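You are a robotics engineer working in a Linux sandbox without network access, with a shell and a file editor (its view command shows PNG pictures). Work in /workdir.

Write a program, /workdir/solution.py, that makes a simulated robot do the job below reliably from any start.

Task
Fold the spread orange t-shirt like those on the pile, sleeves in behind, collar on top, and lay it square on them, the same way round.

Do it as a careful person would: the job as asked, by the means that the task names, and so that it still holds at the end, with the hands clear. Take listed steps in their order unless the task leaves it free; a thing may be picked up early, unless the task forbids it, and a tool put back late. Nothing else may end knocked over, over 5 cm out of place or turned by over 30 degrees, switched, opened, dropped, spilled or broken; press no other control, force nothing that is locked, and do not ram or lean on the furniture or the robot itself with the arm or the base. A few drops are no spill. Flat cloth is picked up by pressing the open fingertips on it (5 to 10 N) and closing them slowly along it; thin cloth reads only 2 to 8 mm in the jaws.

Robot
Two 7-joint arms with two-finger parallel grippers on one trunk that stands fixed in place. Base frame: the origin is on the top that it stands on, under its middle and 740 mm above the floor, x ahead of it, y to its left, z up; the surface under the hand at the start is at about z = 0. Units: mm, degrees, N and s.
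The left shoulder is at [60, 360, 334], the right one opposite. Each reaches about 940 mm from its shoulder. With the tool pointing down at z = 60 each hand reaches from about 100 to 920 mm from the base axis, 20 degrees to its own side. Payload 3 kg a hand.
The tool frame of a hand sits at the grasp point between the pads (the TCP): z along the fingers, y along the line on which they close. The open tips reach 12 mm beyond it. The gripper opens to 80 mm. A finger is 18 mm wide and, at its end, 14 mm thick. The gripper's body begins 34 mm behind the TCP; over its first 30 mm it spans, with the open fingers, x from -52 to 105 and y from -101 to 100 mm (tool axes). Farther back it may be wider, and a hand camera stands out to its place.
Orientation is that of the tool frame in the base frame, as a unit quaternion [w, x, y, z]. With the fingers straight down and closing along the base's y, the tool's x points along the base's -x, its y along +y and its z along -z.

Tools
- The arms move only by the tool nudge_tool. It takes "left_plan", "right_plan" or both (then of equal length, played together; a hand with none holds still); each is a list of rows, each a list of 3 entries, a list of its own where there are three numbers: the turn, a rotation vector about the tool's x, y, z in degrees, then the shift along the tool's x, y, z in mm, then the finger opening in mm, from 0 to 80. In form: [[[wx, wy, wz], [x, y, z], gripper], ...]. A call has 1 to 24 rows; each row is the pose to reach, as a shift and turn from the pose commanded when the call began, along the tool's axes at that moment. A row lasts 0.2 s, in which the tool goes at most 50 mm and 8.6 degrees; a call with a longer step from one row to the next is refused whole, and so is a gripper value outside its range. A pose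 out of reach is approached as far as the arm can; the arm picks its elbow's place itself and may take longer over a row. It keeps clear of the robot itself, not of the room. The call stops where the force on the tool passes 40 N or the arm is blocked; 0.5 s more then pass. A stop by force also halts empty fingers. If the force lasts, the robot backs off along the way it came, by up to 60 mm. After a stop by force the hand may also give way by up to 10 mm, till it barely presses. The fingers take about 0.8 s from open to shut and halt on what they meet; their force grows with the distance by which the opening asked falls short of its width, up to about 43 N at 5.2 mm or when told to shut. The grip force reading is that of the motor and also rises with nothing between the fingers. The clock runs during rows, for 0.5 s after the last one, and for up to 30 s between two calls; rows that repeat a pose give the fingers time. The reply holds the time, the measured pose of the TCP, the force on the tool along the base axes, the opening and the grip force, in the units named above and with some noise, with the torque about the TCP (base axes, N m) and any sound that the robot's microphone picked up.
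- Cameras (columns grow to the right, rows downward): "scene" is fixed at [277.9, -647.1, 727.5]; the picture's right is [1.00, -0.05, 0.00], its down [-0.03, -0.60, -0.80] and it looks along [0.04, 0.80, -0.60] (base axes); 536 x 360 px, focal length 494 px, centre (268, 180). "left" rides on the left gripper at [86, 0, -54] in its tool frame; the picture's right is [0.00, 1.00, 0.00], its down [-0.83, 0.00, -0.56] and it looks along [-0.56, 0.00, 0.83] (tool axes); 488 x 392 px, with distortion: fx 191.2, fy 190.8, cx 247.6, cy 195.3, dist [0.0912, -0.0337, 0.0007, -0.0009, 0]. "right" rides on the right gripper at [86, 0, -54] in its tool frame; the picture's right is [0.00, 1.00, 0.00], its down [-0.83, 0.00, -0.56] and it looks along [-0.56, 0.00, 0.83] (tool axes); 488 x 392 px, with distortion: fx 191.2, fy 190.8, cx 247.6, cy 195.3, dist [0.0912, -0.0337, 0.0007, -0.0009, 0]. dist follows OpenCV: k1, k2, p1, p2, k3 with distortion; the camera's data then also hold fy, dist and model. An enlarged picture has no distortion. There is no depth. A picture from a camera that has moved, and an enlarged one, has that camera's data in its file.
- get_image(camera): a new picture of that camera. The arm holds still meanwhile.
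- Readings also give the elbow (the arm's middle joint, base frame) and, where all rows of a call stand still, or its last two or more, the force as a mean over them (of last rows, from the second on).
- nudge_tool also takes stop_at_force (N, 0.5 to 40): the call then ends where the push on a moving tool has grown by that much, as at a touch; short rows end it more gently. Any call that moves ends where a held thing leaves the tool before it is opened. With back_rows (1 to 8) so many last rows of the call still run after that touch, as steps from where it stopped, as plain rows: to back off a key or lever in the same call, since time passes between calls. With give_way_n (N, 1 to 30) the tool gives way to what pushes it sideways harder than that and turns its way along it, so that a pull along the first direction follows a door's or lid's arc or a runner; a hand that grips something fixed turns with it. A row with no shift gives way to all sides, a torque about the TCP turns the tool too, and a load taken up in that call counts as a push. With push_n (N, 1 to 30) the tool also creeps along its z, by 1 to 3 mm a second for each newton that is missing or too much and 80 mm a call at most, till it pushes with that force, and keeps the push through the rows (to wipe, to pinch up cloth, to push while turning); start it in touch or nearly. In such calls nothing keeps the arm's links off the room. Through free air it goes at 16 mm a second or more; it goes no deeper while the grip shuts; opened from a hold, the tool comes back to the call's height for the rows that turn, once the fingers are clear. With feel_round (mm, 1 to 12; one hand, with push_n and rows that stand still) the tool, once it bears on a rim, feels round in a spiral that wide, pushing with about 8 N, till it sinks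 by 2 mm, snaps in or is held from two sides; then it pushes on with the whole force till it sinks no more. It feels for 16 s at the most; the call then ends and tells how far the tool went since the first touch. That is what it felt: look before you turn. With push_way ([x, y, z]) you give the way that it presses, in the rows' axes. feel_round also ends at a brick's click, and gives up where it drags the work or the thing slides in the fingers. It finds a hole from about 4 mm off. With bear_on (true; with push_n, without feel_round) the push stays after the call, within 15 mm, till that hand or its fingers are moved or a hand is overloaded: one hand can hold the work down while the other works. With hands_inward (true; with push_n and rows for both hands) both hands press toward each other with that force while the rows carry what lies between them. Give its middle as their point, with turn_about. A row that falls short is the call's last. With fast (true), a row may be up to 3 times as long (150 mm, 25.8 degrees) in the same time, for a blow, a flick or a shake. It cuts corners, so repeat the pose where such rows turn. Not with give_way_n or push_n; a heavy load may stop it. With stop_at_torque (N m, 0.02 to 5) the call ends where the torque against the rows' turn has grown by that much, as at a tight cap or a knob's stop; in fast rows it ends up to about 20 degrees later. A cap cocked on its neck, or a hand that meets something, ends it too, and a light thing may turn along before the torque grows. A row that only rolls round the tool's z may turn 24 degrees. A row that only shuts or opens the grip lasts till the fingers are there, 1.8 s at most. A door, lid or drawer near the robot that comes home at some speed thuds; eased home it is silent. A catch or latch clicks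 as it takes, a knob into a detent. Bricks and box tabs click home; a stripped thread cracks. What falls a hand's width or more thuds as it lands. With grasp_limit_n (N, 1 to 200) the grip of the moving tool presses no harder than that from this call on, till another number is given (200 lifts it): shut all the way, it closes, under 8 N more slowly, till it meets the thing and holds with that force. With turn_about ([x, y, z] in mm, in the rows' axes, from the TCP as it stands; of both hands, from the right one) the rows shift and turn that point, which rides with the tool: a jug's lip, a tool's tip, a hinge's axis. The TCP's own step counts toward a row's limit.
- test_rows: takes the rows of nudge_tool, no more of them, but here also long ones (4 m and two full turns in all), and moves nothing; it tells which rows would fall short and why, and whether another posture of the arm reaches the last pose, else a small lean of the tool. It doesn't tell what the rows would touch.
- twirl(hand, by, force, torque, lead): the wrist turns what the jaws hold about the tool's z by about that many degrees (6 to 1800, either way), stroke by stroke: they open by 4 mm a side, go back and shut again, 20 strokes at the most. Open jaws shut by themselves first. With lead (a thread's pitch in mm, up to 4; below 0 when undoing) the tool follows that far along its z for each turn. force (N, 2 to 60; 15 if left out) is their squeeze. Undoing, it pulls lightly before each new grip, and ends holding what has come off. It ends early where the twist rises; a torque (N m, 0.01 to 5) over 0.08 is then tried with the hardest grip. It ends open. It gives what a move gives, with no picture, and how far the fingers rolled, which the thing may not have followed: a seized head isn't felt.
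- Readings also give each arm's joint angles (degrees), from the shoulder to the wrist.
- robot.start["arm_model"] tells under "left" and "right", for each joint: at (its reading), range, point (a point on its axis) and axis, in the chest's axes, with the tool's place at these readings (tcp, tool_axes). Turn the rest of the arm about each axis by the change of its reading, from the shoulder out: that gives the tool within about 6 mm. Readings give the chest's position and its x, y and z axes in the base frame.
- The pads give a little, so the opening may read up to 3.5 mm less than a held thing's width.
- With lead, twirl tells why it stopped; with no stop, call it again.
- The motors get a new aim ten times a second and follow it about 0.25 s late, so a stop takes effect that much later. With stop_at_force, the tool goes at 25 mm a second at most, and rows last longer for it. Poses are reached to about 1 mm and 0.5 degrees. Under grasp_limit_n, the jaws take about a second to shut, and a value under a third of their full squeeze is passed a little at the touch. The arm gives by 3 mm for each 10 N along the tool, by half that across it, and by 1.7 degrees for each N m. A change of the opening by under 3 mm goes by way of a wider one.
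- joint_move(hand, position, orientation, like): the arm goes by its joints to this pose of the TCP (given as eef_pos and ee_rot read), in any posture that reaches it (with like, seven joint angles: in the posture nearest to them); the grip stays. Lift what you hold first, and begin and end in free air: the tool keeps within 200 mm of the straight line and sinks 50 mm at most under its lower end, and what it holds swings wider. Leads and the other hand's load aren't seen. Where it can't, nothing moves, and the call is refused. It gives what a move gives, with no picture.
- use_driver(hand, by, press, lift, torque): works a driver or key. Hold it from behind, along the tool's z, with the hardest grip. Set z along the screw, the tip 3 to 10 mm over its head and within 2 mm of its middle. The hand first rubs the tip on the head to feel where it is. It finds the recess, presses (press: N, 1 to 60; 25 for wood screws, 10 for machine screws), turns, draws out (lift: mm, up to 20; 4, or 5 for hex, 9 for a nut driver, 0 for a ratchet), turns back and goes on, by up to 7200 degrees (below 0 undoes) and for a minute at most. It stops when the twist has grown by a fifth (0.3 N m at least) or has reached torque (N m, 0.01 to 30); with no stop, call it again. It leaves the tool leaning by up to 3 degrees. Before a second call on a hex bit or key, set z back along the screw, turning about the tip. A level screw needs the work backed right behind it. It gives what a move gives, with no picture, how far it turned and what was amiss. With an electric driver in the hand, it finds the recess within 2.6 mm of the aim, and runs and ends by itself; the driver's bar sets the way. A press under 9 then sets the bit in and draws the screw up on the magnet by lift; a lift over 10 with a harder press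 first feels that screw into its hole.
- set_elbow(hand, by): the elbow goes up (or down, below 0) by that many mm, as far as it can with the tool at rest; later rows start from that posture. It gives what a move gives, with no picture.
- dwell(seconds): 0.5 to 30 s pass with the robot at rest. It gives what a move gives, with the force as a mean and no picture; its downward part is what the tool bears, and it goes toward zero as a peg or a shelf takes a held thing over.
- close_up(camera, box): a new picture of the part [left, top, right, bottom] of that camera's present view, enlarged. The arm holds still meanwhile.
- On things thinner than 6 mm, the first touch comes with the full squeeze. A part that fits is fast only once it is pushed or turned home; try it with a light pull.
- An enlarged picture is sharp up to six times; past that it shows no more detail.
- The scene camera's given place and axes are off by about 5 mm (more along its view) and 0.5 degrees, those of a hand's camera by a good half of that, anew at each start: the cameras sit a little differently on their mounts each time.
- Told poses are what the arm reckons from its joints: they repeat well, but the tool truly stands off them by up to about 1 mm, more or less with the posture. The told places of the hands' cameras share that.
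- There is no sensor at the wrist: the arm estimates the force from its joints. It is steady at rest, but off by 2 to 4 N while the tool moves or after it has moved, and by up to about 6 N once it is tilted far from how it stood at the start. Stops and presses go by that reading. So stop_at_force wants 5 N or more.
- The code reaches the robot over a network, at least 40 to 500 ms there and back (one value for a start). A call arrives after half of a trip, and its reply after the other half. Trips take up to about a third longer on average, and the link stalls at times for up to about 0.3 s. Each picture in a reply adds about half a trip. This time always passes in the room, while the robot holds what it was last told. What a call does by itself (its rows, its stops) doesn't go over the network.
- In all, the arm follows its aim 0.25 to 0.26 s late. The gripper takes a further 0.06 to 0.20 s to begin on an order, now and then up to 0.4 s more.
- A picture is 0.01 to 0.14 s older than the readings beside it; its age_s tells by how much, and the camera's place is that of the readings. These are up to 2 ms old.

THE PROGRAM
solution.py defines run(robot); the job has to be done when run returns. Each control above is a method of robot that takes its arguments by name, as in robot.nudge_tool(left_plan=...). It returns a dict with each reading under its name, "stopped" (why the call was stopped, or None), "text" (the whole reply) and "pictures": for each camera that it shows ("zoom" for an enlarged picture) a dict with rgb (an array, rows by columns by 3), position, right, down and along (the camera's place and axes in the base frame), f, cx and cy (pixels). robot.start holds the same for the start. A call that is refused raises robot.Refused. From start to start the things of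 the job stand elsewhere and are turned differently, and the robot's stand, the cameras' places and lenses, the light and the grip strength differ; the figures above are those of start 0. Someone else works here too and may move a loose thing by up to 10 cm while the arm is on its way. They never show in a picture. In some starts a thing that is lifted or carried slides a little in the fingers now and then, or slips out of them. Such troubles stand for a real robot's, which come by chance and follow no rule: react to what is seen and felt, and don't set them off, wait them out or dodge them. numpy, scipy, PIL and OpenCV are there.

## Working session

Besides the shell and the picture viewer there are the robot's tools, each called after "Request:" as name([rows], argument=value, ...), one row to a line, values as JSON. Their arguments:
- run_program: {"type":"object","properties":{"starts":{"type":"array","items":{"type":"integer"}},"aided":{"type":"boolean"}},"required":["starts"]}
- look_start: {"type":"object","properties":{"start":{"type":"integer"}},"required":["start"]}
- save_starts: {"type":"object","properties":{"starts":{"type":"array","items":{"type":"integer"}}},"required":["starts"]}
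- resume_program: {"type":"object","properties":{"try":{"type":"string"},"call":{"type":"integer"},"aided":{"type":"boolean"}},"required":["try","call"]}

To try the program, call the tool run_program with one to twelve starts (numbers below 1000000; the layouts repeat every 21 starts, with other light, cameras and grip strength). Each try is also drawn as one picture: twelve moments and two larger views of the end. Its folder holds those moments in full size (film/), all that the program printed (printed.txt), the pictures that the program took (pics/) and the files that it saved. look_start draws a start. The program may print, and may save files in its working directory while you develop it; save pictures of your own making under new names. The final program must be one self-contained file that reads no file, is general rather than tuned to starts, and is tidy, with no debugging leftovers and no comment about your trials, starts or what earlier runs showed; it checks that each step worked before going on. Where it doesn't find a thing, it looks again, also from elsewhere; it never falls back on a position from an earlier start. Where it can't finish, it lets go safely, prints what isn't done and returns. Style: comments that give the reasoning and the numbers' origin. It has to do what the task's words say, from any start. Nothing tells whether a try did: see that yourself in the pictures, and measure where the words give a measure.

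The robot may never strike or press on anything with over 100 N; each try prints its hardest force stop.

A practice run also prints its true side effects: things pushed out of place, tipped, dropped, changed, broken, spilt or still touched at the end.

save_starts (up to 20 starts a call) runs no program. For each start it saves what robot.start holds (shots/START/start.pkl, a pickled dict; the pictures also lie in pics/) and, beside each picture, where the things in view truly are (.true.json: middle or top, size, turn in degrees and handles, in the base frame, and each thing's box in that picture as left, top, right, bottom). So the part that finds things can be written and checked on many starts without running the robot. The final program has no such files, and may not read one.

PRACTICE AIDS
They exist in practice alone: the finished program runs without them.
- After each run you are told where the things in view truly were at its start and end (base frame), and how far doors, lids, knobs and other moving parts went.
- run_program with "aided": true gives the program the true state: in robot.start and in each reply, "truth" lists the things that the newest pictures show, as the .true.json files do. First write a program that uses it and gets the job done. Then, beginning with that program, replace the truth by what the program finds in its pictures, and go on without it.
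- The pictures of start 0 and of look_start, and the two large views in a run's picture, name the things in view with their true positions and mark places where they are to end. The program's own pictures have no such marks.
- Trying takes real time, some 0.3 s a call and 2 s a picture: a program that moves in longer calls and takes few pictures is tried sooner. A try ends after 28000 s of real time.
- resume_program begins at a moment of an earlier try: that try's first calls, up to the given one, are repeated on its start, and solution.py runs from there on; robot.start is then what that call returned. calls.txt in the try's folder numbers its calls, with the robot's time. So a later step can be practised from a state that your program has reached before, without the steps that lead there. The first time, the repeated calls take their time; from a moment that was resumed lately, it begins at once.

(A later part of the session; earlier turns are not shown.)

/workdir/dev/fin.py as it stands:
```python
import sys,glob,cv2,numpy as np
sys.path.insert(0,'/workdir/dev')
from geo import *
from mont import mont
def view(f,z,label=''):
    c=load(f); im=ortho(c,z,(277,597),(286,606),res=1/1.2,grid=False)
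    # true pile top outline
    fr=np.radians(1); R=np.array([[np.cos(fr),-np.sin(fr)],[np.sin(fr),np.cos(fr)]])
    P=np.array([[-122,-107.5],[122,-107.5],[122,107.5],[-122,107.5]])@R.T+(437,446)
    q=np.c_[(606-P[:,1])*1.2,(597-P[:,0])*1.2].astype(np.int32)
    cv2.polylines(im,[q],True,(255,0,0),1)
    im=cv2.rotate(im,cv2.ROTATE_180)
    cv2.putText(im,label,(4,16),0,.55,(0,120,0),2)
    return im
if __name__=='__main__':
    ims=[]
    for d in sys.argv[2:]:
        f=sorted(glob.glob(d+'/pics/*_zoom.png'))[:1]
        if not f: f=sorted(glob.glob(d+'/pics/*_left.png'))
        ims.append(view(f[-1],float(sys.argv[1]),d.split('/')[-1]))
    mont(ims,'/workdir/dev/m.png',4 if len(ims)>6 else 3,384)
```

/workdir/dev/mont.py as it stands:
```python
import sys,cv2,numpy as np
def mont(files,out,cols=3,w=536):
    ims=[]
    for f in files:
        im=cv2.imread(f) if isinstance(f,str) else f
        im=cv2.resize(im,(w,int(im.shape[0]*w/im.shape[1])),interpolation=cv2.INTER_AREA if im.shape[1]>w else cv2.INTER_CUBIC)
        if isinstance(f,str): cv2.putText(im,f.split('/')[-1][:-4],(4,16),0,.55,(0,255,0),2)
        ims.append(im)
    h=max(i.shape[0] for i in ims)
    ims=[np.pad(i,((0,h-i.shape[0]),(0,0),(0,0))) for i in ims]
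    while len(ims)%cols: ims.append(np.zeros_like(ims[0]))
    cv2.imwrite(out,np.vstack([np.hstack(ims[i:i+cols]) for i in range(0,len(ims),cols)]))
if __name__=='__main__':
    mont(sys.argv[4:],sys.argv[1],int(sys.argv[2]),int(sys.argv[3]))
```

View /workdir/dev/m2.png

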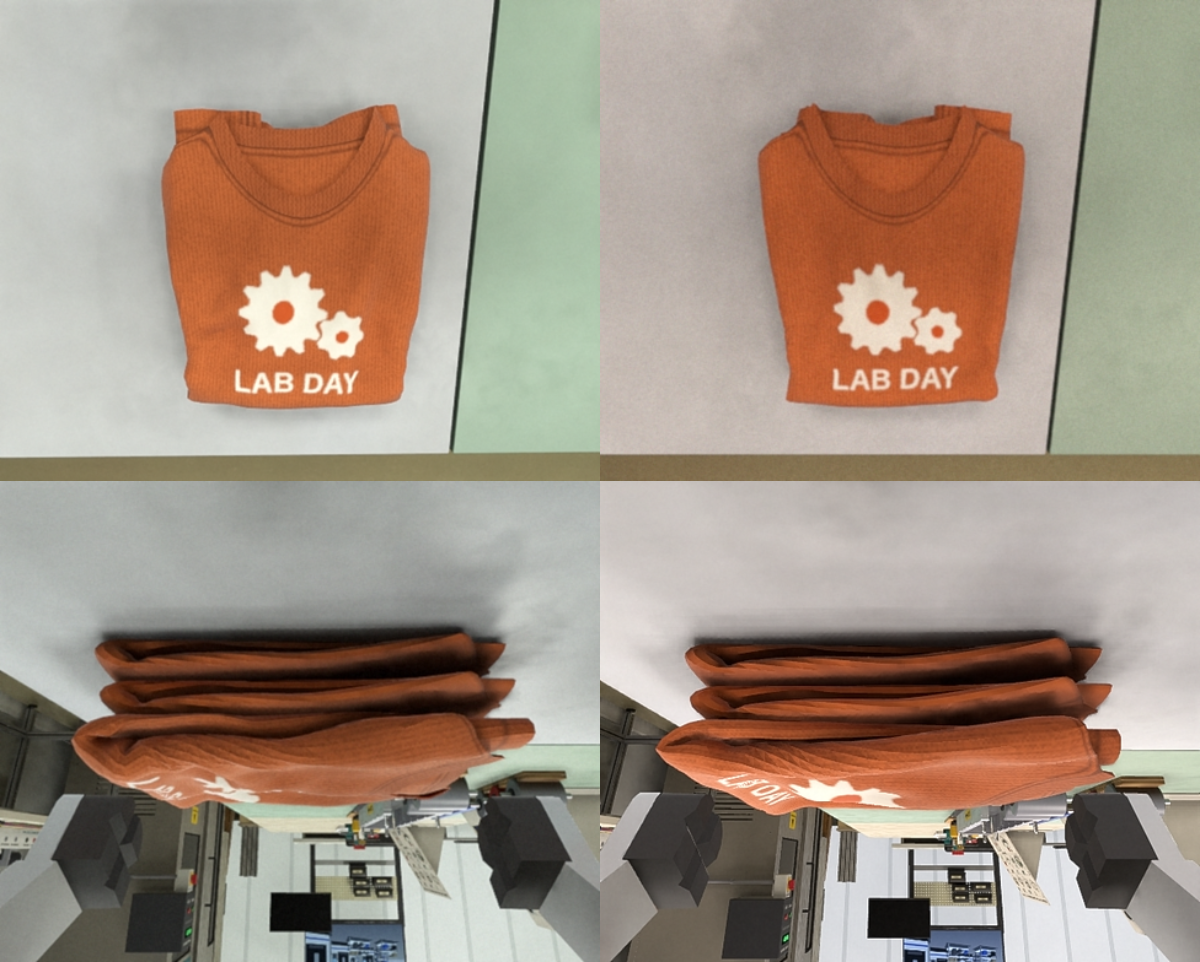

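```bash
cd /workdir && ls runs/019_start331/pics | head -60; cat runs/020_start331/log.txt | cut -c1-260 | tail -32; python3 - <<'E'
import sys; sys.path.insert(0,'/workdir/dev')
from fin import *
import glob
fs=sorted(glob.glob('runs/019_start331/pics/*_left.png'))
ims=[view(fs[4],35,'pile'),view('runs/020_start331/pics/119_zoom.png',55,'331'),view('runs/021_start337/pics/109_zoom.png',55,'337')]
mont(ims,'/workdir/dev/m.png',3,384)
E
```

```text
000_left.json
000_left.png
000_right.json
000_right.png
000_scene.json
000_scene.png
002_right.json
002_right.png
005_right.json
005_right.png
008_left.json
008_left.png
010_left.json
010_left.png
012_left.json
012_left.png
015_left.json
015_left.png
018_left.json
018_left.png
028_left.json
028_left.png
031_right.json
031_right.png
033_left.json
033_left.png
041_right.json
041_right.png
043_left.json
043_left.png
057_right.json
057_right.png
059_left.json
059_left.png
073_right.json
073_right.png
077_left.json
077_left.png
085_right.json
085_right.png
088_left.json
088_left.png
092_left.json
092_left.png
102_left.json
102_left.png
113_left.json
113_left.png
114_zoom.json
114_zoom.png
117_zoom.json
117_zoom.png
[10] rows=14  t=155.8 real=161  | [528, 508, 71] F2.3 w7.2 g24.4 J[-18, 22, -3, 132, 33, 38, -139] | [529, 389, 71] F1.6 w8.2 g24.5 J[49, 83, 20, 33, 7, 37, -49]
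[11] rows=1  t=157.1 real=180  | [527, 508, 71] F1.9 w49.4 g0.0 J[-18, 22, -3, 132, 34, 38, -139] | [528, 389, 70] F1.0 w49.9 g0.0 J[49, 84, 20, 32, 7, 37, -49]
[12] rows=2  t=158.3 real=193  | [531, 508, 138] F2.6 w49.6 g0.1 J[-17, 13, -5, 132, 28, 46, -132] | [533, 389, 137] F1.1 w49.9 g0.0 J[47, 73, 20, 43, 7, 38, -47]
## drag
[13] rows=16  t=162.2 real=199  | [503, 447, 342] F1.1 w79.5 g0.2 J[-12, -6, 2, 122, -3, 82, -9] | [482, -260, 281] F-0.4 w79.8 g0.0 J[37, -17, -24, 144, -9, 52, 20]
[14]   truth left [453.0, 450.0, 54.0] 74.0 [[322.0, 414.0, 48.0], [334.0, 474.0, 51.0], [420.0, 423.0, 58.0], [414.0, 482.0, 55.0]] [339.0, 452.0, 61.0]
# final a -13.0 233.0 l -110.0 106.0 yaw -180.0 [198. 196. 200. 209. 212. 214. 215. 215. 213.] logo [57. -1.] pile's [67.  8.]
[15]   truth left [453.0, 450.0, 54.0] 74.0 [[322.0, 414.0, 48.0], [334.0, 474.0, 51.0], [420.0, 423.0, 58.0], [414.0, 482.0, 55.0]] [339.0, 452.0, 61.0]
[16] rows=17  t=166.5 real=207  | [503, 447, 342] F0.8 w79.5 g0.0 J[-12, -6, 2, 122, -3, 82, -9] | [438, 234, 111] F1.5 w79.8 g0.2 J[49, 38, 11, 106, 51, 14, -82]
[17]   truth right [453.0, 450.0, 54.0] 74.0 [[322.0, 414.0, 48.0], [334.0, 474.0, 51.0], [420.0, 423.0, 58.0], [414.0, 482.0, 55.0]] [339.0, 452.0, 61.0]
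[18] rows=17  t=171.3 real=218  | [503, 447, 342] F1.2 w79.5 g0.1 J[-12, -6, 2, 122, -3, 82, -9] | [479, -260, 280] F-0.8 w79.8 g0.1 J[39, -18, -25, 144, -9, 52, 21]
[19] rows=8  t=173.5 real=223  | [534, 514, 72] F2.5 w30.1 g0.0 J[-16, 20, -2, 137, 2, 22, -20] | [480, -259, 280] F0.4 w30.1 g0.1 J[39, -18, -25, 144, -9, 52, 21]
[20] rows=4 P t=174.8 real=238  | [534, 514, 67] F0.8 w30.1 g0.0 J[-16, 21, -2, 137, 2, 22, -20] | [480, -259, 280] F0.6 w30.1 g0.1 J[39, -18, -25, 144, -9, 52, 21]
[21] rows=4 P t=176.2 real=249  | [534, 514, 63] F5.7 w30.1 g0.6 J[-16, 22, -2, 137, 2, 21, -20] | [480, -259, 280] F0.5 w30.1 g0.0 J[39, -18, -25, 144, -9, 52, 21]
[22] rows=2  t=177.2 real=258  | [532, 513, 120] F-0.8 w30.1 g0.1 J[-16, 13, -2, 138, 1, 28, -19] | [480, -260, 280] F1.1 w30.1 g0.1 J[39, -18, -25, 144, -10, 52, 21]
[23] rows=4  t=178.6 real=262  | [535, 449, 72] F1.1 w30.1 g0.0 J[-11, 19, 0, 140, 0, 22, -11] | [480, -260, 280] F0.5 w30.1 g0.0 J[39, -18, -25, 144, -9, 52, 20]
[24] rows=4 P t=180.0 real=274  | [534, 450, 66] F2.0 w30.1 g0.1 J[-11, 20, 0, 140, 0, 21, -11] | [480, -260, 280] F0.6 w30.1 g0.0 J[39, -18, -25, 144, -9, 52, 20]
[25] rows=4 P t=181.3 real=286  | [535, 450, 62] F3.9 w30.1 g0.0 J[-11, 20, 0, 140, 0, 20, -10] | [480, -260, 280] F0.5 w30.1 g0.0 J[39, -18, -25, 144, -9, 52, 20]
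[26] rows=4 P t=182.7 real=298  | [535, 450, 61] F7.0 w30.1 g0.0 J[-11, 20, 0, 140, 0, 20, -10] | [480, -260, 280] F-0.2 w30.1 g0.0 J[39, -18, -25, 144, -9, 52, 20]
[27] rows=2  t=183.7 real=306  | [533, 448, 120] F0.2 w30.1 g0.1 J[-11, 11, 0, 141, 0, 28, -11] | [480, -260, 280] F0.0 w30.1 g0.2 J[38, -18, -25, 144, -9, 52, 21]
[28] rows=4  t=185.2 real=311  | [535, 384, 72] F2.9 w30.1 g0.1 J[-5, 18, 2, 142, -2, 21, -1] | [480, -260, 281] F0.0 w30.1 g0.1 J[38, -18, -25, 144, -9, 52, 21]
[29] rows=4 P t=186.6 real=323  | [535, 384, 68] F3.1 w30.1 g0.0 J[-5, 18, 2, 141, -2, 20, -1] | [480, -260, 281] F0.0 w30.1 g0.1 J[38, -18, -25, 144, -9, 52, 21]
[30] rows=4 P t=188.0 real=338  | [536, 384, 66] F4.3 w30.1 g0.0 J[-5, 19, 2, 141, -2, 20, -1] | [480, -260, 281] F-0.7 w30.1 g0.0 J[38, -18, -25, 144, -9, 52, 21]
[31] rows=2  t=188.9 real=347  | [534, 384, 122] F0.0 w30.1 g0.0 J[-6, 10, 2, 142, -1, 28, -2] | [480, -260, 280] F1.0 w30.1 g0.1 J[38, -18, -25, 144, -9, 52, 21]
## pat
[32] rows=6  t=190.7 real=349  | [502, 448, 341] F0.8 w79.7 g0.1 J[-9, -6, -1, 122, -3, 82, -9] | [480, -261, 280] F-0.1 w80.0 g0.1 J[38, -18, -25, 144, -9, 52, 20]
[33]   truth left [453.0, 450.0, 53.0] 73.0 [[322.0, 414.0, 48.0], [334.0, 474.0, 51.0], [420.0, 423.0, 58.0], [414.0, 482.0, 55.0]] [339.0, 452.0, 61.0]
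# final a -15.0 233.0 l -111.0 106.0 yaw -179.7 [197. 198. 203. 210. 213. 214. 216. 215. 213.] logo [56. -2.] pile's [67.  8.]
[34]   truth left [453.0, 450.0, 53.0] 73.0 [[322.0, 414.0, 48.0], [334.0, 474.0, 51.0], [420.0, 423.0, 58.0], [414.0, 482.0, 55.0]] [339.0, 452.0, 61.0]
[35] rows=17  t=195.2 real=356  | [503, 448, 341] F1.0 w79.7 g0.1 J[-9, -6, -1, 122, -3, 82, -9] | [437, 236, 114] F0.4 w80.0 g0.0 J[52, 37, 8, 105, 55, 16, -84]
[36]   truth right [453.0, 450.0, 53.0] 73.0 [[322.0, 414.0, 48.0], [334.0, 474.0, 51.0], [420.0, 423.0, 58.0], [414.0, 482.0, 55.0]] [339.0, 452.0, 61.0]
[37] rows=17  t=199.2 real=363  | [503, 448, 341] F1.1 w79.7 g0.1 J[-9, -6, -1, 122, -3, 82, -9] | [481, -260, 281] F-0.9 w80.0 g0.0 J[40, -18, -26, 144, -10, 52, 21]
```

View /workdir/dev/m.png

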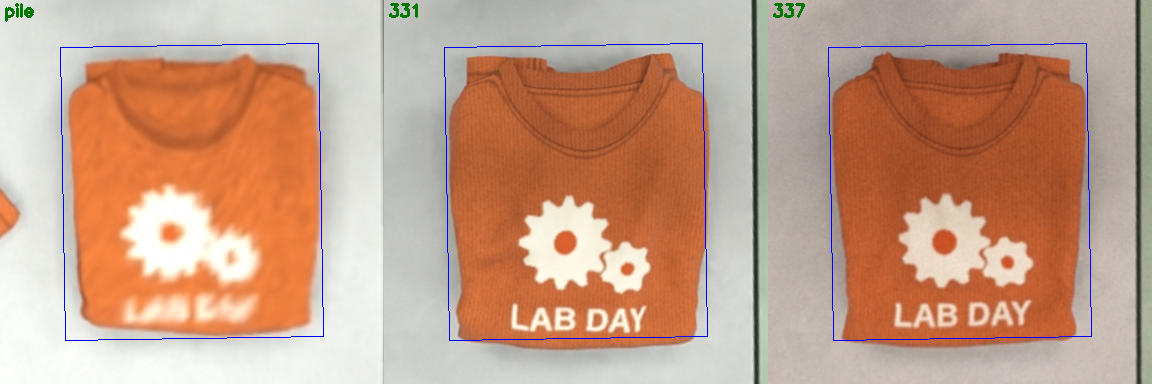

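```bash
cd /workdir && for s in 334 335 331 337 327; do echo == $s; grep -n " P t=" runs/019_start$s/log.txt | head -7 | cut -c1-130; grep -m1 -B3 " P t=" runs/019_start$s/log.txt | head -3 | tail -1| cut -c1-130; grep "# rim" runs/019_start$s/log.txt; done; echo; cat runs/019_start331/log.txt | cut -c1-235 | sed -n 12,140p
```

```text
== 334
19:[16] rows=8 P t=36.0 real=44  | [438, 447, 89] F1.9 w80.0 g0.1 J[8, 6, -20, 158, 7, 16, -18] | [479, -260, 280] F-1.1 w80.0 g0.
20:[17] rows=8 P t=38.4 real=47  | [437, 446, 81] F2.1 w80.0 g0.1 J[8, 7, -19, 158, 10, 15, -20] | [479, -260, 280] F-0.7 w80.0 g0
21:[18] rows=8 P t=40.8 real=50  | [438, 447, 76] F3.6 w80.0 g0.0 J[7, 9, -18, 158, 11, 14, -21] | [479, -260, 280] F-1.0 w80.0 g0
22:[19] rows=8 P t=43.1 real=52  | [438, 447, 69] F3.0 w80.0 g0.1 J[6, 10, -16, 157, 13, 13, -22] | [479, -260, 280] F-0.9 w80.0 g
43:[37] rows=8 P t=82.1 real=111  | [436, 448, 88] F2.6 w80.0 g0.0 J[17, 6, -28, 158, 10, 17, -20] | [480, -260, 280] F-0.6 w80.0 
44:[38] rows=8 P t=84.4 real=115  | [437, 448, 82] F2.5 w80.0 g0.0 J[16, 8, -26, 158, 12, 16, -22] | [480, -260, 280] F-0.8 w80.0 
45:[39] rows=8 P t=86.8 real=117  | [436, 448, 76] F3.7 w80.0 g0.1 J[15, 9, -25, 158, 14, 15, -24] | [480, -260, 280] F-1.2 w80.0 
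[15] rows=13  t=33.7 real=42  | [438, 447, 97] F2.8 w80.0 g0.1 J[9, 4, -20, 158, 5, 18, -16] | [479, -260, 280] F-1.1 w80.0 g0.1 J
== 335
19:[16] rows=8 P t=31.0 real=41  | [436, 449, 82] F1.5 w79.9 g0.0 J[7, 7, -18, 158, 8, 16, -19] | [481, -260, 280] F0.0 w79.9 g0.1
20:[17] rows=8 P t=33.3 real=44  | [436, 449, 73] F2.5 w79.9 g0.0 J[6, 9, -17, 158, 11, 14, -21] | [481, -260, 280] F-0.1 w79.9 g0
21:[18] rows=8 P t=35.5 real=46  | [436, 449, 66] F2.2 w79.9 g0.1 J[6, 11, -16, 157, 13, 13, -22] | [481, -260, 280] F0.0 w79.9 g0
22:[19] rows=8 P t=37.7 real=48  | [436, 448, 58] F1.1 w79.9 g0.1 J[4, 12, -14, 157, 15, 12, -24] | [481, -260, 280] F-0.2 w79.9 g
43:[37] rows=8 P t=71.4 real=93  | [437, 446, 84] F2.2 w79.9 g0.1 J[15, 7, -25, 158, 12, 16, -22] | [480, -260, 281] F0.4 w79.9 g0
44:[38] rows=8 P t=73.5 real=96  | [437, 446, 77] F2.2 w79.9 g0.1 J[14, 9, -23, 158, 15, 15, -24] | [480, -260, 281] F0.4 w79.9 g0
45:[39] rows=8 P t=75.7 real=99  | [437, 446, 69] F1.8 w79.9 g0.1 J[13, 10, -22, 157, 18, 14, -26] | [480, -260, 281] F0.4 w79.9 g
[15] rows=13  t=28.9 real=39  | [436, 448, 90] F1.9 w79.9 g0.0 J[8, 5, -20, 158, 6, 17, -17] | [481, -260, 280] F-0.8 w79.9 g0.0 J
== 331
19:[16] rows=8 P t=31.3 real=38  | [436, 448, 79] F0.9 w80.0 g0.1 J[-6, 7, -6, 158, 3, 15, -15] | [480, -260, 280] F0.4 w80.0 g0.1
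20:[17] rows=8 P t=33.5 real=42  | [436, 448, 61] F-0.2 w80.0 g0.0 J[-7, 11, -5, 157, 5, 12, -16] | [480, -260, 280] F0.4 w80.0 g0
21:[18] rows=8 P t=35.6 real=46  | [436, 448, 51] F1.7 w80.0 g0.0 J[-7, 13, -4, 157, 6, 10, -17] | [480, -260, 280] F1.5 w80.0 g0.
22:[19] rows=8 P t=37.8 real=52  | [436, 448, 50] F5.2 w80.0 g0.1 J[-8, 14, -4, 157, 6, 10, -17] | [480, -260, 280] F0.9 w80.0 g0.
35:[28] rows=3 P t=49.0 real=122  | [534, 146, 15] F7.8 w29.4 g0.1 J[15, 32, 7, 130, -12, 18, 40] | [568, -114, 15] F4.6 w30.1 g0.
36:[29] rows=5 P t=50.5 real=155  | [566, 97, 15] F6.5 w29.4 g0.1 J[18, 37, 9, 120, -13, 24, 37] | [567, -167, 15] F2.8 w30.1 g0.2
45:[36] rows=3 P t=60.7 real=200  | [149, -130, 15] F4.0 w35.5 g0.0 J[49, 33, 25, 133, -27, 20, 96] | [587, -133, 15] F3.8 w35.7 g
[15] rows=13  t=29.1 real=37  | [436, 448, 90] F1.2 w80.0 g0.1 J[-6, 5, -7, 158, 2, 17, -14] | [480, -260, 280] F0.8 w80.0 g0.1 J[
# rim 30.4 top 37.7
== 337
19:[16] rows=8 P t=33.8 real=41  | [436, 446, 75] F0.2 w80.0 g0.0 J[10, 9, -20, 158, 14, 14, -22] | [480, -259, 280] F0.0 w80.0 g0
20:[17] rows=8 P t=36.1 real=44  | [437, 446, 59] F1.2 w80.0 g0.0 J[8, 12, -17, 157, 19, 12, -26] | [480, -259, 280] F0.7 w80.0 g0
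21:[18] rows=8 P t=38.5 real=49  | [436, 446, 51] F7.5 w80.0 g0.1 J[7, 14, -15, 156, 20, 11, -27] | [480, -259, 280] F0.6 w80.0 g0
34:[27] rows=3 P t=52.3 real=113  | [506, 13, 15] F6.9 w30.6 g0.1 J[36, 36, 2, 121, -3, 23, 31] | [465, -250, 15] F5.6 w29.9 g0.1 
35:[28] rows=12 P t=55.4 real=182  | [571, 98, 15] F6.1 w29.7 g0.1 J[26, 36, 1, 120, 0, 24, 27] | [571, -168, 15] F4.6 w29.9 g0.1 
44:[35] rows=3 P t=67.8 real=235  | [148, -133, 15] F7.2 w36.3 g0.6 J[56, 32, 19, 134, -17, 18, 89] | [589, -132, 15] F3.7 w36.6 g
45:[36] rows=3 P t=69.2 real=259  | [148, -133, 15] F6.3 w36.3 g0.1 J[56, 32, 19, 134, -17, 18, 89] | [590, -132, 15] F6.6 w36.3 g
[15] rows=13  t=31.4 real=39  | [436, 446, 87] F0.2 w80.0 g0.0 J[12, 6, -22, 158, 10, 16, -20] | [480, -259, 280] F0.9 w80.0 g0.2 
# rim 27.1 top 39.2
== 327
19:[16] rows=8 P t=31.0 real=41  | [437, 447, 71] F0.6 w80.1 g0.0 J[5, 9, -15, 158, 11, 14, -21] | [480, -260, 280] F-1.8 w80.1 g0
20:[17] rows=8 P t=33.1 real=45  | [437, 447, 57] F0.6 w80.1 g0.2 J[3, 12, -13, 157, 14, 12, -23] | [480, -260, 280] F-1.6 w80.1 g
21:[18] rows=8 P t=35.3 real=48  | [437, 447, 50] F1.8 w80.1 g0.1 J[2, 14, -11, 156, 15, 10, -24] | [480, -260, 280] F-1.6 w80.1 g
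22:[19] rows=8 P t=37.5 real=54  | [437, 446, 49] F6.9 w80.1 g0.0 J[2, 14, -11, 156, 16, 10, -24] | [480, -260, 280] F-1.5 w80.1 g
35:[28] rows=3 P t=48.7 real=149  | [516, 157, 15] F7.3 w29.4 g0.0 J[22, 30, 2, 135, -3, 16, 32] | [546, -104, 14] F9.5 w29.7 g0.2
36:[29] rows=6 P t=50.4 real=188  | [566, 112, 15] F5.7 w29.4 g0.0 J[23, 36, 3, 122, -4, 23, 29] | [565, -153, 15] F4.9 w30.1 g0.0
45:[36] rows=3 P t=60.6 real=236  | [146, -117, 15] F7.4 w36.0 g0.0 J[53, 31, 22, 136, -20, 17, 91] | [584, -121, 14] F7.8 w35.3 g
[15] rows=13  t=28.8 real=40  | [438, 446, 92] F-0.9 w80.1 g0.1 J[6, 5, -18, 158, 6, 18, -17] | [480, -260, 280] F-1.8 w80.1 g0.0 
# rim 32.5 top 37.2

[10]   truth left [375.0, -5.0, 2.0] 8.0 [[94.0, 142.0, 2.0], [141.0, -219.0, 3.0], [536.0, -260.0, 3.0], [465.0, 284.0, 3.0]] [597.0, 24.0, 2.0]
[11] rows=12  t=20.2 real=25  | [440, 510, 342] F2.5 w80.0 g0.1 J[-23, -20, -5, 138, 15, 71, 57] | [480, -260, 280] F0.4 w80.0 g0.1 J[4, -16, 9, 144, 3, 52, 11]
[12]   truth left [375.0, -5.0, 2.0] 8.0 [[94.0, 142.0, 2.0], [141.0, -219.0, 3.0], [536.0, -260.0, 3.0], [465.0, 284.0, 3.0]] [597.0, 24.0, 2.0]
[13] rows=24  t=25.8 real=32  | [439, 380, 342] F-0.2 w80.0 g0.0 J[6, -30, -1, 147, -20, 66, -76] | [480, -260, 280] F1.4 w80.0 g0.0 J[4, -16, 9, 145, 3, 52, 11]
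[14]   truth left [375.0, -5.0, 2.0] 8.0 [[94.0, 142.0, 2.0], [141.0, -219.0, 3.0], [536.0, -260.0, 3.0], [465.0, 284.0, 3.0]] [597.0, 24.0, 2.0]
# left camera off by [ 2.1 -2.1]
[15] rows=13  t=29.1 real=37  | [436, 448, 90] F1.2 w80.0 g0.1 J[-6, 5, -7, 158, 2, 17, -14] | [480, -260, 280] F0.8 w80.0 g0.1 J[4, -16, 9, 145, 3, 51, 11]
[16] rows=8 P t=31.3 real=38  | [436, 448, 79] F0.9 w80.0 g0.1 J[-6, 7, -6, 158, 3, 15, -15] | [480, -260, 280] F0.4 w80.0 g0.1 J[4, -16, 9, 145, 3, 52, 11]
[17] rows=8 P t=33.5 real=42  | [436, 448, 61] F-0.2 w80.0 g0.0 J[-7, 11, -5, 157, 5, 12, -16] | [480, -260, 280] F0.4 w80.0 g0.0 J[4, -16, 9, 145, 3, 52, 11]
[18] rows=8 P t=35.6 real=46  | [436, 448, 51] F1.7 w80.0 g0.0 J[-7, 13, -4, 157, 6, 10, -17] | [480, -260, 280] F1.5 w80.0 g0.1 J[4, -16, 9, 145, 3, 51, 11]
[19] rows=8 P t=37.8 real=52  | [436, 448, 50] F5.2 w80.0 g0.1 J[-8, 14, -4, 157, 6, 10, -17] | [480, -260, 280] F0.9 w80.0 g0.1 J[4, -16, 9, 145, 3, 52, 11]
[20] rows=2  t=38.8 real=54  | [436, 448, 108] F-0.1 w80.0 g0.1 J[-6, 1, -8, 159, 0, 20, -13] | [480, -260, 340] F-1.8 w80.0 g0.1 J[4, -21, 8, 139, 4, 61, 10]
# rim 30.4 top 37.7
[21] rows=6  t=40.8 real=57  | [502, 447, 343] F1.5 w80.0 g0.0 J[-4, -6, -5, 122, -4, 82, -9] | [480, -260, 280] F1.0 w80.0 g0.0 J[4, -16, 9, 144, 3, 52, 11]
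[22]   truth left [375.0, -5.0, 2.0] 8.0 [[94.0, 142.0, 2.0], [141.0, -219.0, 3.0], [536.0, -260.0, 3.0], [465.0, 284.0, 3.0]] [597.0, 24.0, 2.0]
# pile: 234 x 205 mm, 38 high, middle [438.7 447.7], yaw -178.9
[23] rows=8  t=43.1 real=61  | [460, 279, 279] F2.3 w80.0 g0.1 J[5, -20, 6, 148, 3, 52, 9] | [406, -30, 532] F0.1 w80.0 g0.0 J[15, -4, 22, 92, 13, 106, 39]
[24]   truth right [375.0, -5.0, 2.0] 8.0 [[94.0, 142.0, 2.0], [141.0, -219.0, 3.0], [536.0, -260.0, 3.0], [465.0, 284.0, 3.0]] [597.0, 24.0, 2.0]
# shirt True True 492 long, hem [119.1 -40.2] yaw 7.3 [357. 357. 357. 357. 357. 449. 515. 507. 323.] logo [322.   1.]
[25] rows=11  t=46.2 real=67  | [534, 146, 111] F0.8 w29.4 g0.0 J[12, 17, 12, 134, -7, 30, 37] | [567, -116, 110] F1.0 w30.1 g0.0 J[12, 23, 14, 124, -10, 33, 25]
[26]   truth left [375.0, -5.0, 2.0] 8.0 [[94.0, 142.0, 2.0], [141.0, -219.0, 3.0], [536.0, -260.0, 3.0], [465.0, 284.0, 3.0]] [597.0, 24.0, 2.0]
# drift [0. 4.]
[27] rows=3  t=47.7 real=85  | [534, 146, 17] F0.4 w29.4 g0.0 J[15, 31, 8, 131, -12, 19, 40] | [567, -115, 18] F-0.3 w30.1 g0.1 J[15, 36, 10, 122, -14, 24, 28]
[28] rows=3 P t=49.0 real=122  | [534, 146, 15] F7.8 w29.4 g0.1 J[15, 32, 7, 130, -12, 18, 40] | [568, -114, 15] F4.6 w30.1 g0.0 J[15, 36, 9, 121, -14, 24, 28]
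[29] rows=5 P t=50.5 real=155  | [566, 97, 15] F6.5 w29.4 g0.1 J[18, 37, 9, 120, -13, 24, 37] | [567, -167, 15] F2.8 w30.1 g0.2 J[11, 34, 8, 126, -12, 21, 29]
[30] rows=2  t=51.5 real=168  | [565, 98, 73] F1.9 w29.4 g0.0 J[15, 29, 11, 122, -10, 30, 34] | [566, -168, 72] F-0.3 w30.1 g0.1 J[10, 25, 10, 128, -10, 27, 28]
[31] rows=12  t=54.5 real=171  | [461, 279, 280] F0.0 w80.0 g0.1 J[4, -20, 7, 148, 3, 52, 9] | [405, -30, 532] F-1.5 w79.7 g0.0 J[15, -5, 22, 93, 13, 106, 38]
[32]   truth right [390.0, -32.0, 2.0] 7.0 [[130.0, 150.0, 2.0], [132.0, -214.0, 2.0], [517.0, -306.0, 2.0], [516.0, 243.0, 2.0]] [613.0, -32.0, 2.0]
# shirt True True 491 long, hem [132.4 -33.3] yaw -0.2 [357. 357. 356. 356. 356. 449. 515. 503. 323.] logo [321.   2.]
[33] rows=14  t=58.2 real=176  | [147, -130, 110] F1.7 w35.5 g0.1 J[38, 19, 39, 137, -14, 30, 88] | [585, -134, 110] F1.2 w35.8 g0.2 J[10, 24, 13, 122, -9, 34, 30]
[34]   truth left [390.0, -32.0, 2.0] 7.0 [[130.0, 150.0, 2.0], [132.0, -214.0, 2.0], [517.0, -306.0, 2.0], [516.0, 243.0, 2.0]] [613.0, -32.0, 2.0]
# drift [-4.  0.]
[35] rows=3  t=59.5 real=183  | [149, -130, 18] F2.5 w35.5 g0.1 J[48, 33, 26, 133, -26, 20, 96] | [587, -133, 18] F0.9 w35.8 g0.0 J[13, 37, 9, 119, -13, 25, 33]
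[36] rows=3 P t=60.7 real=200  | [149, -130, 15] F4.0 w35.5 g0.0 J[49, 33, 25, 133, -27, 20, 96] | [587, -133, 15] F3.8 w35.7 g0.1 J[13, 37, 9, 119, -13, 25, 33]
[37] rows=3 P t=61.9 real=220  | [149, -130, 15] F8.4 w35.7 g0.2 J[49, 33, 25, 133, -27, 20, 96] | [587, -133, 14] F6.6 w35.7 g0.0 J[13, 37, 9, 119, -13, 25, 33]
[38] rows=1 P t=65.1 real=289  | [149, -130, 15] F8.4 w3.5 g27.6 J[49, 33, 25, 133, -27, 20, 96] | [587, -133, 14] F6.7 w3.7 g25.5 J[13, 37, 9, 119, -13, 25, 33]
[39] rows=11  t=67.8 real=345  | [148, 35, 192] F0.0 w3.5 g27.6 J[35, -28, 43, 163, 34, 46, 48] | [587, 33, 191] F0.9 w3.7 g25.5 J[24, 28, 14, 101, -9, 52, 42]
[40] rows=15  t=71.4 real=412  | [146, -149, 25] F0.0 w3.5 g28.1 J[46, 35, 29, 130, -29, 23, 98] | [588, -151, 24] F1.0 w3.7 g26.0 J[12, 35, 8, 121, -12, 25, 30]
[41] rows=1  t=72.6 real=431  | [146, -149, 25] F-0.3 w29.6 g0.1 J[46, 35, 29, 130, -29, 23, 98] | [588, -151, 24] F0.8 w29.8 g0.1 J[12, 35, 8, 121, -12, 25, 30]
[42] rows=2  t=73.6 real=442  | [146, -149, 80] F0.1 w29.6 g0.1 J[39, 27, 37, 132, -24, 30, 95] | [588, -151, 80] F1.5 w29.8 g0.1 J[11, 27, 10, 123, -9, 30, 29]
[43] rows=13  t=76.9 real=444  | [462, 281, 276] F-0.1 w80.0 g0.0 J[-6, -20, 17, 148, 8, 52, 4] | [405, -32, 532] F-2.0 w80.0 g0.0 J[16, -5, 21, 92, 13, 106, 39]
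[44]   truth right [391.0, -34.0, 4.0] 18.0 [[129.0, 111.0, 2.0], [135.0, -99.0, 1.0], [515.0, -8.0, 1.0], [515.0, 208.0, 2.0]] [612.0, -63.0, 2.0]
# shirt False True 489 long, hem [ 132. -169.] yaw -0.0 [273. 275. 277. 277. 278. 324. 356. 353. 261.] logo [324. 102.]
[45] rows=12  t=80.2 real=447  | [150, 28, 109] F1.1 w35.5 g0.0 J[23, -6, 56, 164, 27, 22, 54] | [584, 31, 109] F1.5 w35.5 g0.1 J[21, 36, 17, 103, -14, 43, 46]
[46]   truth left [391.0, -34.0, 4.0] 18.0 [[129.0, 111.0, 2.0], [135.0, -99.0, 1.0], [515.0, -8.0, 1.0], [515.0, 208.0, 2.0]] [612.0, -63.0, 2.0]
# drift [-2.  0.]
[47] rows=3  t=81.7 real=452  | [149, 28, 18] F0.7 w35.5 g0.1 J[48, 20, 18, 161, -24, 3, 89] | [585, 30, 18] F1.2 w35.5 g0.0 J[24, 47, 14, 100, -17, 36, 47]
[48] rows=3 P t=82.9 real=463  | [150, 28, 15] F5.6 w35.5 g0.0 J[49, 20, 16, 160, -25, 3, 89] | [586, 31, 15] F3.7 w35.7 g0.4 J[24, 47, 14, 100, -17, 35, 47]
[49] rows=3 P t=84.1 real=473  | [150, 28, 15] F6.7 w35.5 g0.1 J[49, 20, 16, 160, -25, 3, 89] | [586, 31, 15] F7.7 w35.7 g0.3 J[24, 47, 14, 100, -17, 35, 47]
[50] rows=1 P t=89.7 real=530  | [150, 28, 15] F5.1 w4.2 g4.1 J[49, 20, 16, 161, -25, 2, 89] | [586, 31, 15] F7.6 w5.6 g3.6 J[24, 47, 13, 100, -17, 34, 48]
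[51] rows=11  t=92.5 real=557  | [147, -137, 192] F1.8 w4.0 g3.3 J[32, 8, 47, 135, -1, 41, 80] | [587, -135, 192] F-0.1 w3.7 g28.0 J[6, 16, 18, 121, -6, 45, 27]
[52] rows=15  t=96.0 real=589  | [148, 32, 28] F2.0 w4.0 g3.6 J[45, 17, 21, 162, -22, 4, 87] | [587, 32, 27] F1.6 w3.7 g28.3 J[24, 46, 13, 100, -16, 36, 47]
[53] rows=1  t=97.2 real=600  | [148, 32, 28] F2.0 w30.1 g0.1 J[45, 17, 21, 162, -22, 4, 86] | [587, 31, 27] F-0.2 w29.8 g0.1 J[24, 46, 13, 100, -16, 36, 47]
[54] rows=2  t=98.2 real=607  | [148, 31, 82] F0.2 w30.1 g0.1 J[16, 3, 58, 165, 8, 15, 66] | [587, 32, 82] F-0.6 w29.8 g0.0 J[22, 40, 16, 102, -16, 41, 46]
[55] rows=12  t=101.2 real=610  | [459, 281, 281] F0.7 w79.5 g0.1 J[-7, -22, 18, 148, 8, 53, 5] | [406, -30, 534] F-1.5 w80.0 g0.1 J[13, -4, 24, 92, 13, 106, 39]
[56]   truth right [393.0, -53.0, 7.0] 26.0 [[132.0, -18.0, 2.0], [136.0, -98.0, 1.0], [516.0, 7.0, 1.0], [514.0, -109.0, 5.0]] [614.0, -45.0, 2.0]
# shirt False False 491 long, hem [132.2 -61.1] yaw 0.7 [203. 203. 203. 201. 200. 198. 197. 198. 195.] logo [326.   2.]
[57] rows=13  t=104.5 real=614  | [330, 58, 189] F2.0 w79.5 g0.0 J[7, -13, 43, 154, 15, 37, 37] | [560, -28, 299] F2.2 w80.0 g0.0 J[11, 12, 24, 110, -5, 60, -53]
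[58] rows=12  t=107.5 real=617  | [203, -59, 110] F1.9 w79.5 g0.1 J[17, 13, 50, 148, -25, 26, 90] | [554, -56, 111] F1.3 w80.0 g0.0 J[2, 28, 29, 120, -23, 37, -134]
[59]   truth left [393.0, -53.0, 7.0] 26.0 [[132.0, -18.0, 2.0], [136.0, -98.0, 1.0], [516.0, 7.0, 1.0], [514.0, -109.0, 5.0]] [614.0, -45.0, 2.0]
# drift [0. 0.]
[60] rows=3  t=108.9 real=625  | [202, -61, 20] F0.2 w79.5 g0.0 J[34, 29, 29, 142, -48, 18, 106] | [554, -56, 20] F1.2 w80.0 g0.1 J[7, 40, 23, 117, -31, 29, -128]
[61] rows=3 P t=110.1 real=638  | [203, -61, 16] F8.7 w79.5 g0.1 J[35, 30, 28, 141, -49, 18, 107] | [554, -55, 17] F4.2 w80.0 g0.0 J[8, 40, 22, 117, -31, 29, -128]
[62] rows=3 P t=111.3 real=651  | [202, -61, 17] F5.8 w79.5 g0.0 J[35, 30, 28, 142, -49, 17, 107] | [554, -56, 17] F7.6 w80.0 g0.1 J[8, 40, 22, 117, -31, 29, -128]
[63] rows=20 P t=115.8 real=714  | [420, 166, 17] F6.9 w79.5 g0.1 J[-13, 28, 30, 146, -56, 16, -20] | [420, -185, 17] F6.6 w80.0 g0.1 J[20, 22, 4, 153, -10, 6, -57]
[64] rows=2  t=117.6 real=724  | [419, 166, 85] F0.1 w79.5 g0.1 J[-29, 15, 51, 153, -34, 21, -37] | [420, -185, 84] F-1.1 w80.0 g0.0 J[14, 8, 11, 156, -4, 16, -61]
[65] rows=13  t=120.8 real=727  | [460, 279, 280] F-0.2 w79.5 g0.0 J[-44, -35, 54, 147, 32, 59, -13] | [405, -27, 532] F-1.0 w80.0 g0.0 J[16, -4, 21, 92, 13, 106, 39]
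[66]   truth right [424.0, -25.0, 6.0] 26.0 [[464.0, 234.0, 2.0], [380.0, 231.0, 1.0], [483.0, -149.0, 1.0], [367.0, -146.0, 5.0]] [430.0, -246.0, 2.0]
# shirt False False 490 long, hem [420.3 231.3] yaw -89.6 [205. 203. 201. 199. 199. 199. 198. 202. 200.] logo [325.   2.]
[67] rows=8  t=123.1 real=730  | [505, 449, 342] F1.8 w79.5 g0.2 J[-64, -9, 52, 121, 3, 82, -15] | [480, -260, 280] F1.2 w80.0 g0.0 J[6, -16, 8, 144, 3, 52, 11]
[68]   truth left [424.0, -25.0, 6.0] 26.0 [[464.0, 234.0, 2.0], [380.0, 231.0, 1.0], [483.0, -149.0, 1.0], [367.0, -146.0, 5.0]] [430.0, -246.0, 2.0]
# pile: 234 x 205 mm, 38 high, middle [438.7 447.7], yaw -179.1
[69] rows=14  t=127.4 real=735  | [462, 291, 284] F1.6 w75.5 g0.0 J[-46, -34, 53, 146, 31, 61, -14] | [528, -37, 297] F0.4 w76.0 g0.1 J[20, 6, 15, 117, -2, 58, -66]
[70] rows=14  t=130.8 real=738  | [361, -23, 129] F1.0 w75.5 g0.1 J[-42, -48, 107, 142, 62, 29, 18] | [482, -22, 130] F-0.7 w76.0 g0.0 J[13, 27, 23, 114, 4, 61, -148]
[71]   truth left [424.0, -25.0, 6.0] 26.0 [[464.0, 234.0, 2.0], [380.0, 231.0, 1.0], [483.0, -149.0, 1.0], [367.0, -146.0, 5.0]] [430.0, -246.0, 2.0]
# drift [14.  2.]
[72] rows=3  t=132.5 real=745  | [363, -24, 22] F0.7 w75.5 g0.0 J[-62, -50, 132, 135, 76, 15, 9] | [482, -22, 22] F0.2 w76.0 g0.2 J[17, 40, 19, 111, 1, 51, -148]
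[73] rows=3 P t=133.7 real=758  | [363, -24, 20] F2.0 w75.5 g0.1 J[-63, -50, 133, 134, 76, 15, 8] | [482, -22, 19] F5.2 w76.0 g0.0 J[17, 40, 19, 111, 0, 50, -148]
[74] rows=3 P t=134.8 real=772  | [364, -24, 19] F4.0 w75.5 g0.0 J[-63, -50, 133, 134, 76, 15, 8] | [482, -22, 19] F7.5 w76.0 g0.1 J[17, 40, 19, 111, 0, 50, -147]
[75] rows=3 P t=136.0 real=785  | [364, -24, 19] F5.7 w75.5 g0.1 J[-63, -50, 133, 134, 76, 15, 8] | [482, -22, 19] F5.8 w76.0 g0.0 J[17, 40, 19, 111, 0, 50, -147]
[76] rows=1 P t=139.3 real=843  | [365, -24, 19] F6.2 w7.4 g25.1 J[-63, -50, 133, 134, 77, 15, 8] | [481, -21, 19] F7.2 w8.3 g25.2 J[16, 41, 19, 111, 0, 50, -148]
[77] rows=12  t=142.4 real=898  | [364, -24, 304] F-1.6 w7.4 g25.3 J[-22, -47, 73, 139, 40, 50, 26] | [480, -21, 304] F-1.9 w8.3 g25.7 J[10, 13, 26, 105, 8, 83, -146]
[78] rows=20  t=147.0 real=981  | [324, 506, 306] F2.6 w7.2 g24.4 J[-23, -37, -15, 156, 8, 72, -126] | [329, 387, 306] F1.1 w8.2 g24.3 J[56, 36, 17, 79, -1, 44, -23]
[79]   truth left [327.0, 445.0, 211.0] 327.0 [[347.0, 413.0, 72.0], [343.0, 470.0, 75.0], [340.0, 419.0, 173.0], [320.0, 479.0, 177.0]] [312.0, 444.0, 104.0]
# pile drift [-4. -4.]
# lean 36
[85] rows=19  t=151.9 real=1089  | [522, 508, 70] F4.0 w7.2 g24.8 J[-10, 22, -10, 133, 37, 39, -142] | [523, 387, 70] F3.0 w8.2 g24.6 J[47, 80, 23, 40, 4, 33, -48]
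[86] rows=1  t=153.1 real=1113  | [522, 508, 69] F2.6 w49.4 g0.1 J[-11, 22, -10, 133, 37, 39, -142] | [524, 387, 69] F2.2 w49.8 g0.0 J[47, 80, 23, 40, 4, 34, -48]
[87] rows=2  t=154.2 real=1128  | [526, 508, 139] F0.9 w49.6 g0.1 J[-10, 13, -12, 133, 31, 46, -135] | [528, 390, 139] F-1.1 w49.9 g0.0 J[46, 73, 23, 44, 4, 37, -46]
[88] rows=16  t=158.4 real=1136  | [504, 448, 342] F2.1 w79.5 g0.1 J[-5, -6, -5, 121, -4, 82, -8] | [480, -261, 278] F1.0 w79.8 g0.1 J[33, -17, -19, 145, -7, 51, 19]
[89]   truth left [458.0, 449.0, 57.0] 85.0 [[351.0, 411.0, 44.0], [359.0, 479.0, 50.0], [419.0, 426.0, 52.0], [411.0, 480.0, 64.0]] [344.0, 448.0, 43.0]
# final a -12.0 228.0 l -110.0 107.0 yaw -180.2 [202. 204. 202. 208. 212. 214. 217. 215. 213.] logo [67. -1.] pile's [67.  8.]
The shirt lies folded on the pile.
[90]   truth left [458.0, 449.0, 57.0] 85.0 [[351.0, 411.0, 44.0], [359.0, 479.0, 50.0], [419.0, 426.0, 52.0], [411.0, 480.0, 64.0]] [344.0, 448.0, 43.0]
[91] rows=1  t=159.4 real=1139  | [504, 448, 342] F2.2 w79.5 g0.1 J[-5, -6, -5, 121, -4, 82, -8] | [480, -260, 278] F1.1 w79.8 g0.0 J[33, -17, -19, 145, -7, 51, 19]
[92] rows=17  t=163.4 real=1143  | [504, 448, 342] F1.6 w79.5 g0.0 J[-5, -6, -5, 121, -3, 82, -9] | [436, 235, 114] F0.4 w79.8 g0.1 J[46, 38, 14, 107, 47, 13, -79]
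[93]   truth right [458.0, 449.0, 57.0] 85.0 [[351.0, 411.0, 44.0], [359.0, 479.0, 50.0], [419.0, 426.0, 52.0], [411.0, 480.0, 64.0]] [344.0, 448.0, 43.0]
```

```bash
cd /workdir && cat dev/geo.py dev/t3.py; for d in runs/019_start3*; do echo $d $(grep -c Setback $d/log.txt) $(grep "# drift" $d/log.txt | tr -d '\n' | sed 's/# drift//g'); done; ls runs/019_start331/pics/*json | head -3; cat runs/019_start331/pics/088_left.json | head -c 600
```

```text
import json,cv2,numpy as np
def load(path):
    c=json.load(open(path[:-4]+'.json'))
    for k in ('position','right','down','along','dist'):
        if k in c: c[k]=np.array(c[k],float)
    c['rgb']=cv2.imread(path)[:,:,::-1].copy(); return c
def project(c,P):
    d=np.asarray(P,float)-c['position']
    z=d@c['along']; x=(d@c['right'])/z; y=(d@c['down'])/z
    ok=z>1
    if c.get('dist') is not None:
        k1,k2,p1,p2,k3=c['dist']; r2=x*x+y*y; ok=ok&(r2<2.8)
        s=1+k1*r2+k2*r2*r2+k3*r2**3
        x,y=x*s+2*p1*x*y+p2*(r2+2*x*x),y*s+p1*(r2+2*y*y)+2*p2*x*y
    u=c['f']*x+c['cx']; v=c.get('fy',c['f'])*y+c['cy']
    return np.where(ok,u,-99),np.where(ok,v,-99)
def ortho(c,z=2,xr=(-150,750),yr=(-650,650),res=1.0,grid=True):
    xs=np.arange(xr[1],xr[0],-res); ys=np.arange(yr[1],yr[0],-res)
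    X,Y=np.meshgrid(xs,ys,indexing='ij')
    u,v=project(c,np.dstack([X,Y,np.full_like(X,z,dtype=float)]))
    im=cv2.remap(c['rgb'],(u-.5).astype('f4'),(v-.5).astype('f4'),cv2.INTER_LINEAR)[:,:,::-1].copy()
    if grid:
        o=im.copy()
        for x in range(-200,900,100):
            r=int((xr[1]-x)/res); cv2.line(o,(0,r),(5000,r),(255,0,0),1); cv2.putText(im,str(x),(2,r-2),0,.45,(255,0,0),1);cv2.putText(o,str(x),(2,r-2),0,.45,(255,0,0),1)
        for y in range(-700,800,100):
            r=int((yr[1]-y)/res); cv2.line(o,(r,0),(r,5000),(255,0,0),1); cv2.putText(im,str(y),(r+2,12),0,.45,(255,0,0),1);cv2.putText(o,str(y),(r+2,12),0,.45,(255,0,0),1)
        im=cv2.addWeighted(im,.65,o,.35,0)
    return im
import sys,glob,re; sys.path.insert(0,'dev')
import geo,numpy as np,cv2
from main import *
def hullmid(g):
    m=cv2.moments(cv2.convexHull(g.outline.astype(np.float32))); return np.array([m['m10'],m['m01']])/m['m00']
for d in sorted(glob.glob('runs/018*')):
    L=sorted(glob.glob(d+'/pics/*left.png'))
    P=[geo.load(f) for f in L[2:5]]; G=[nearest(p,0,(440,440)) for p in P]
    for g in G: g.logo=hullmid(g)
    h=print_height(G[0],G[2]); g=nearest(P[1],h,(440,440)); s=Shape(g,-180)
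    out=f'{d[-3:]} h {print_height(G[0],G[1]):.0f} {print_height(G[1],G[2]):.0f} -> {h:.1f} size {s.length:.0f} {s.width:.0f} {np.ptp(s.l):.0f} |'
    allp=sorted(glob.glob(d+'/pics/*right.png')+L,key=lambda f:f.split('/')[-1])
    last=None;n=0
    for f in allp[2:]:
        p=geo.load(f)
        if 'right' in f: last=nearest(p,4,(340,-30))
        elif p['position'][2]<230 and n<5:
            n+=1; out+=' '+'/'.join(f'{np.linalg.norm(drift(p,last.outline,z)):.0f}' for z in (4,8,12))
    print(out)
runs/019_start327 0 [0. 2.] [-4. -2.] [-4. 0.] [-4. 0.] [10. 2.]
runs/019_start328 0 [-8. 2.] [-4. 4.] [-4. 0.] [-2. 4.] [ 4. 12.]
runs/019_start329 0 [-4. 2.] [-6. 0.] [-6. 0.] [-2. 0.] [8. 8.]
runs/019_start330 0 [-2. 2.] [0. 4.] [ 0. -2.] [2. 2.] [10. 6.]
runs/019_start331 0 [0. 4.] [-4. 0.] [-2. 0.] [0. 0.] [14. 2.]
runs/019_start332 0 [-4. 0.] [-8. 2.] [-6. -2.] [-2. 2.] [ 4. 10.]
runs/019_start333 0 [-6. 6.] [-4. 4.] [-6. 2.] [-2. 8.] [ 6. 14.]
runs/019_start334 14
runs/019_start335 14
runs/019_start336 1 [0. 2.] [-4. -2.] [-4. 0.] [-2. 0.] [18. 4.] [18. 4.]
runs/019_start337 0 [0. 0.] [0. 0.] [ 0. -4.] [6. 2.] [14. 6.]
runs/019_start338 0 [-6. 0.] [-4. 6.] [-4. -2.] [0. 4.] [ 2. 10.]
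runs/019_start331/pics/000_left.json
runs/019_start331/pics/000_right.json
runs/019_start331/pics/000_scene.json
{"position": [440.5, 449.2, 420.0], "right": [0.0057, 1.0, -0.0029], "down": [0.9612, -0.0047, 0.2759], "along": [0.2759, -0.0044, -0.9612], "f": 191.2, "cx": 247.6, "cy": 195.3, "fy": 190.8, "dist": [0.0912, -0.0337, 0.0007, -0.0009, 0], "model": "radial", "age_s": 0.047}
```

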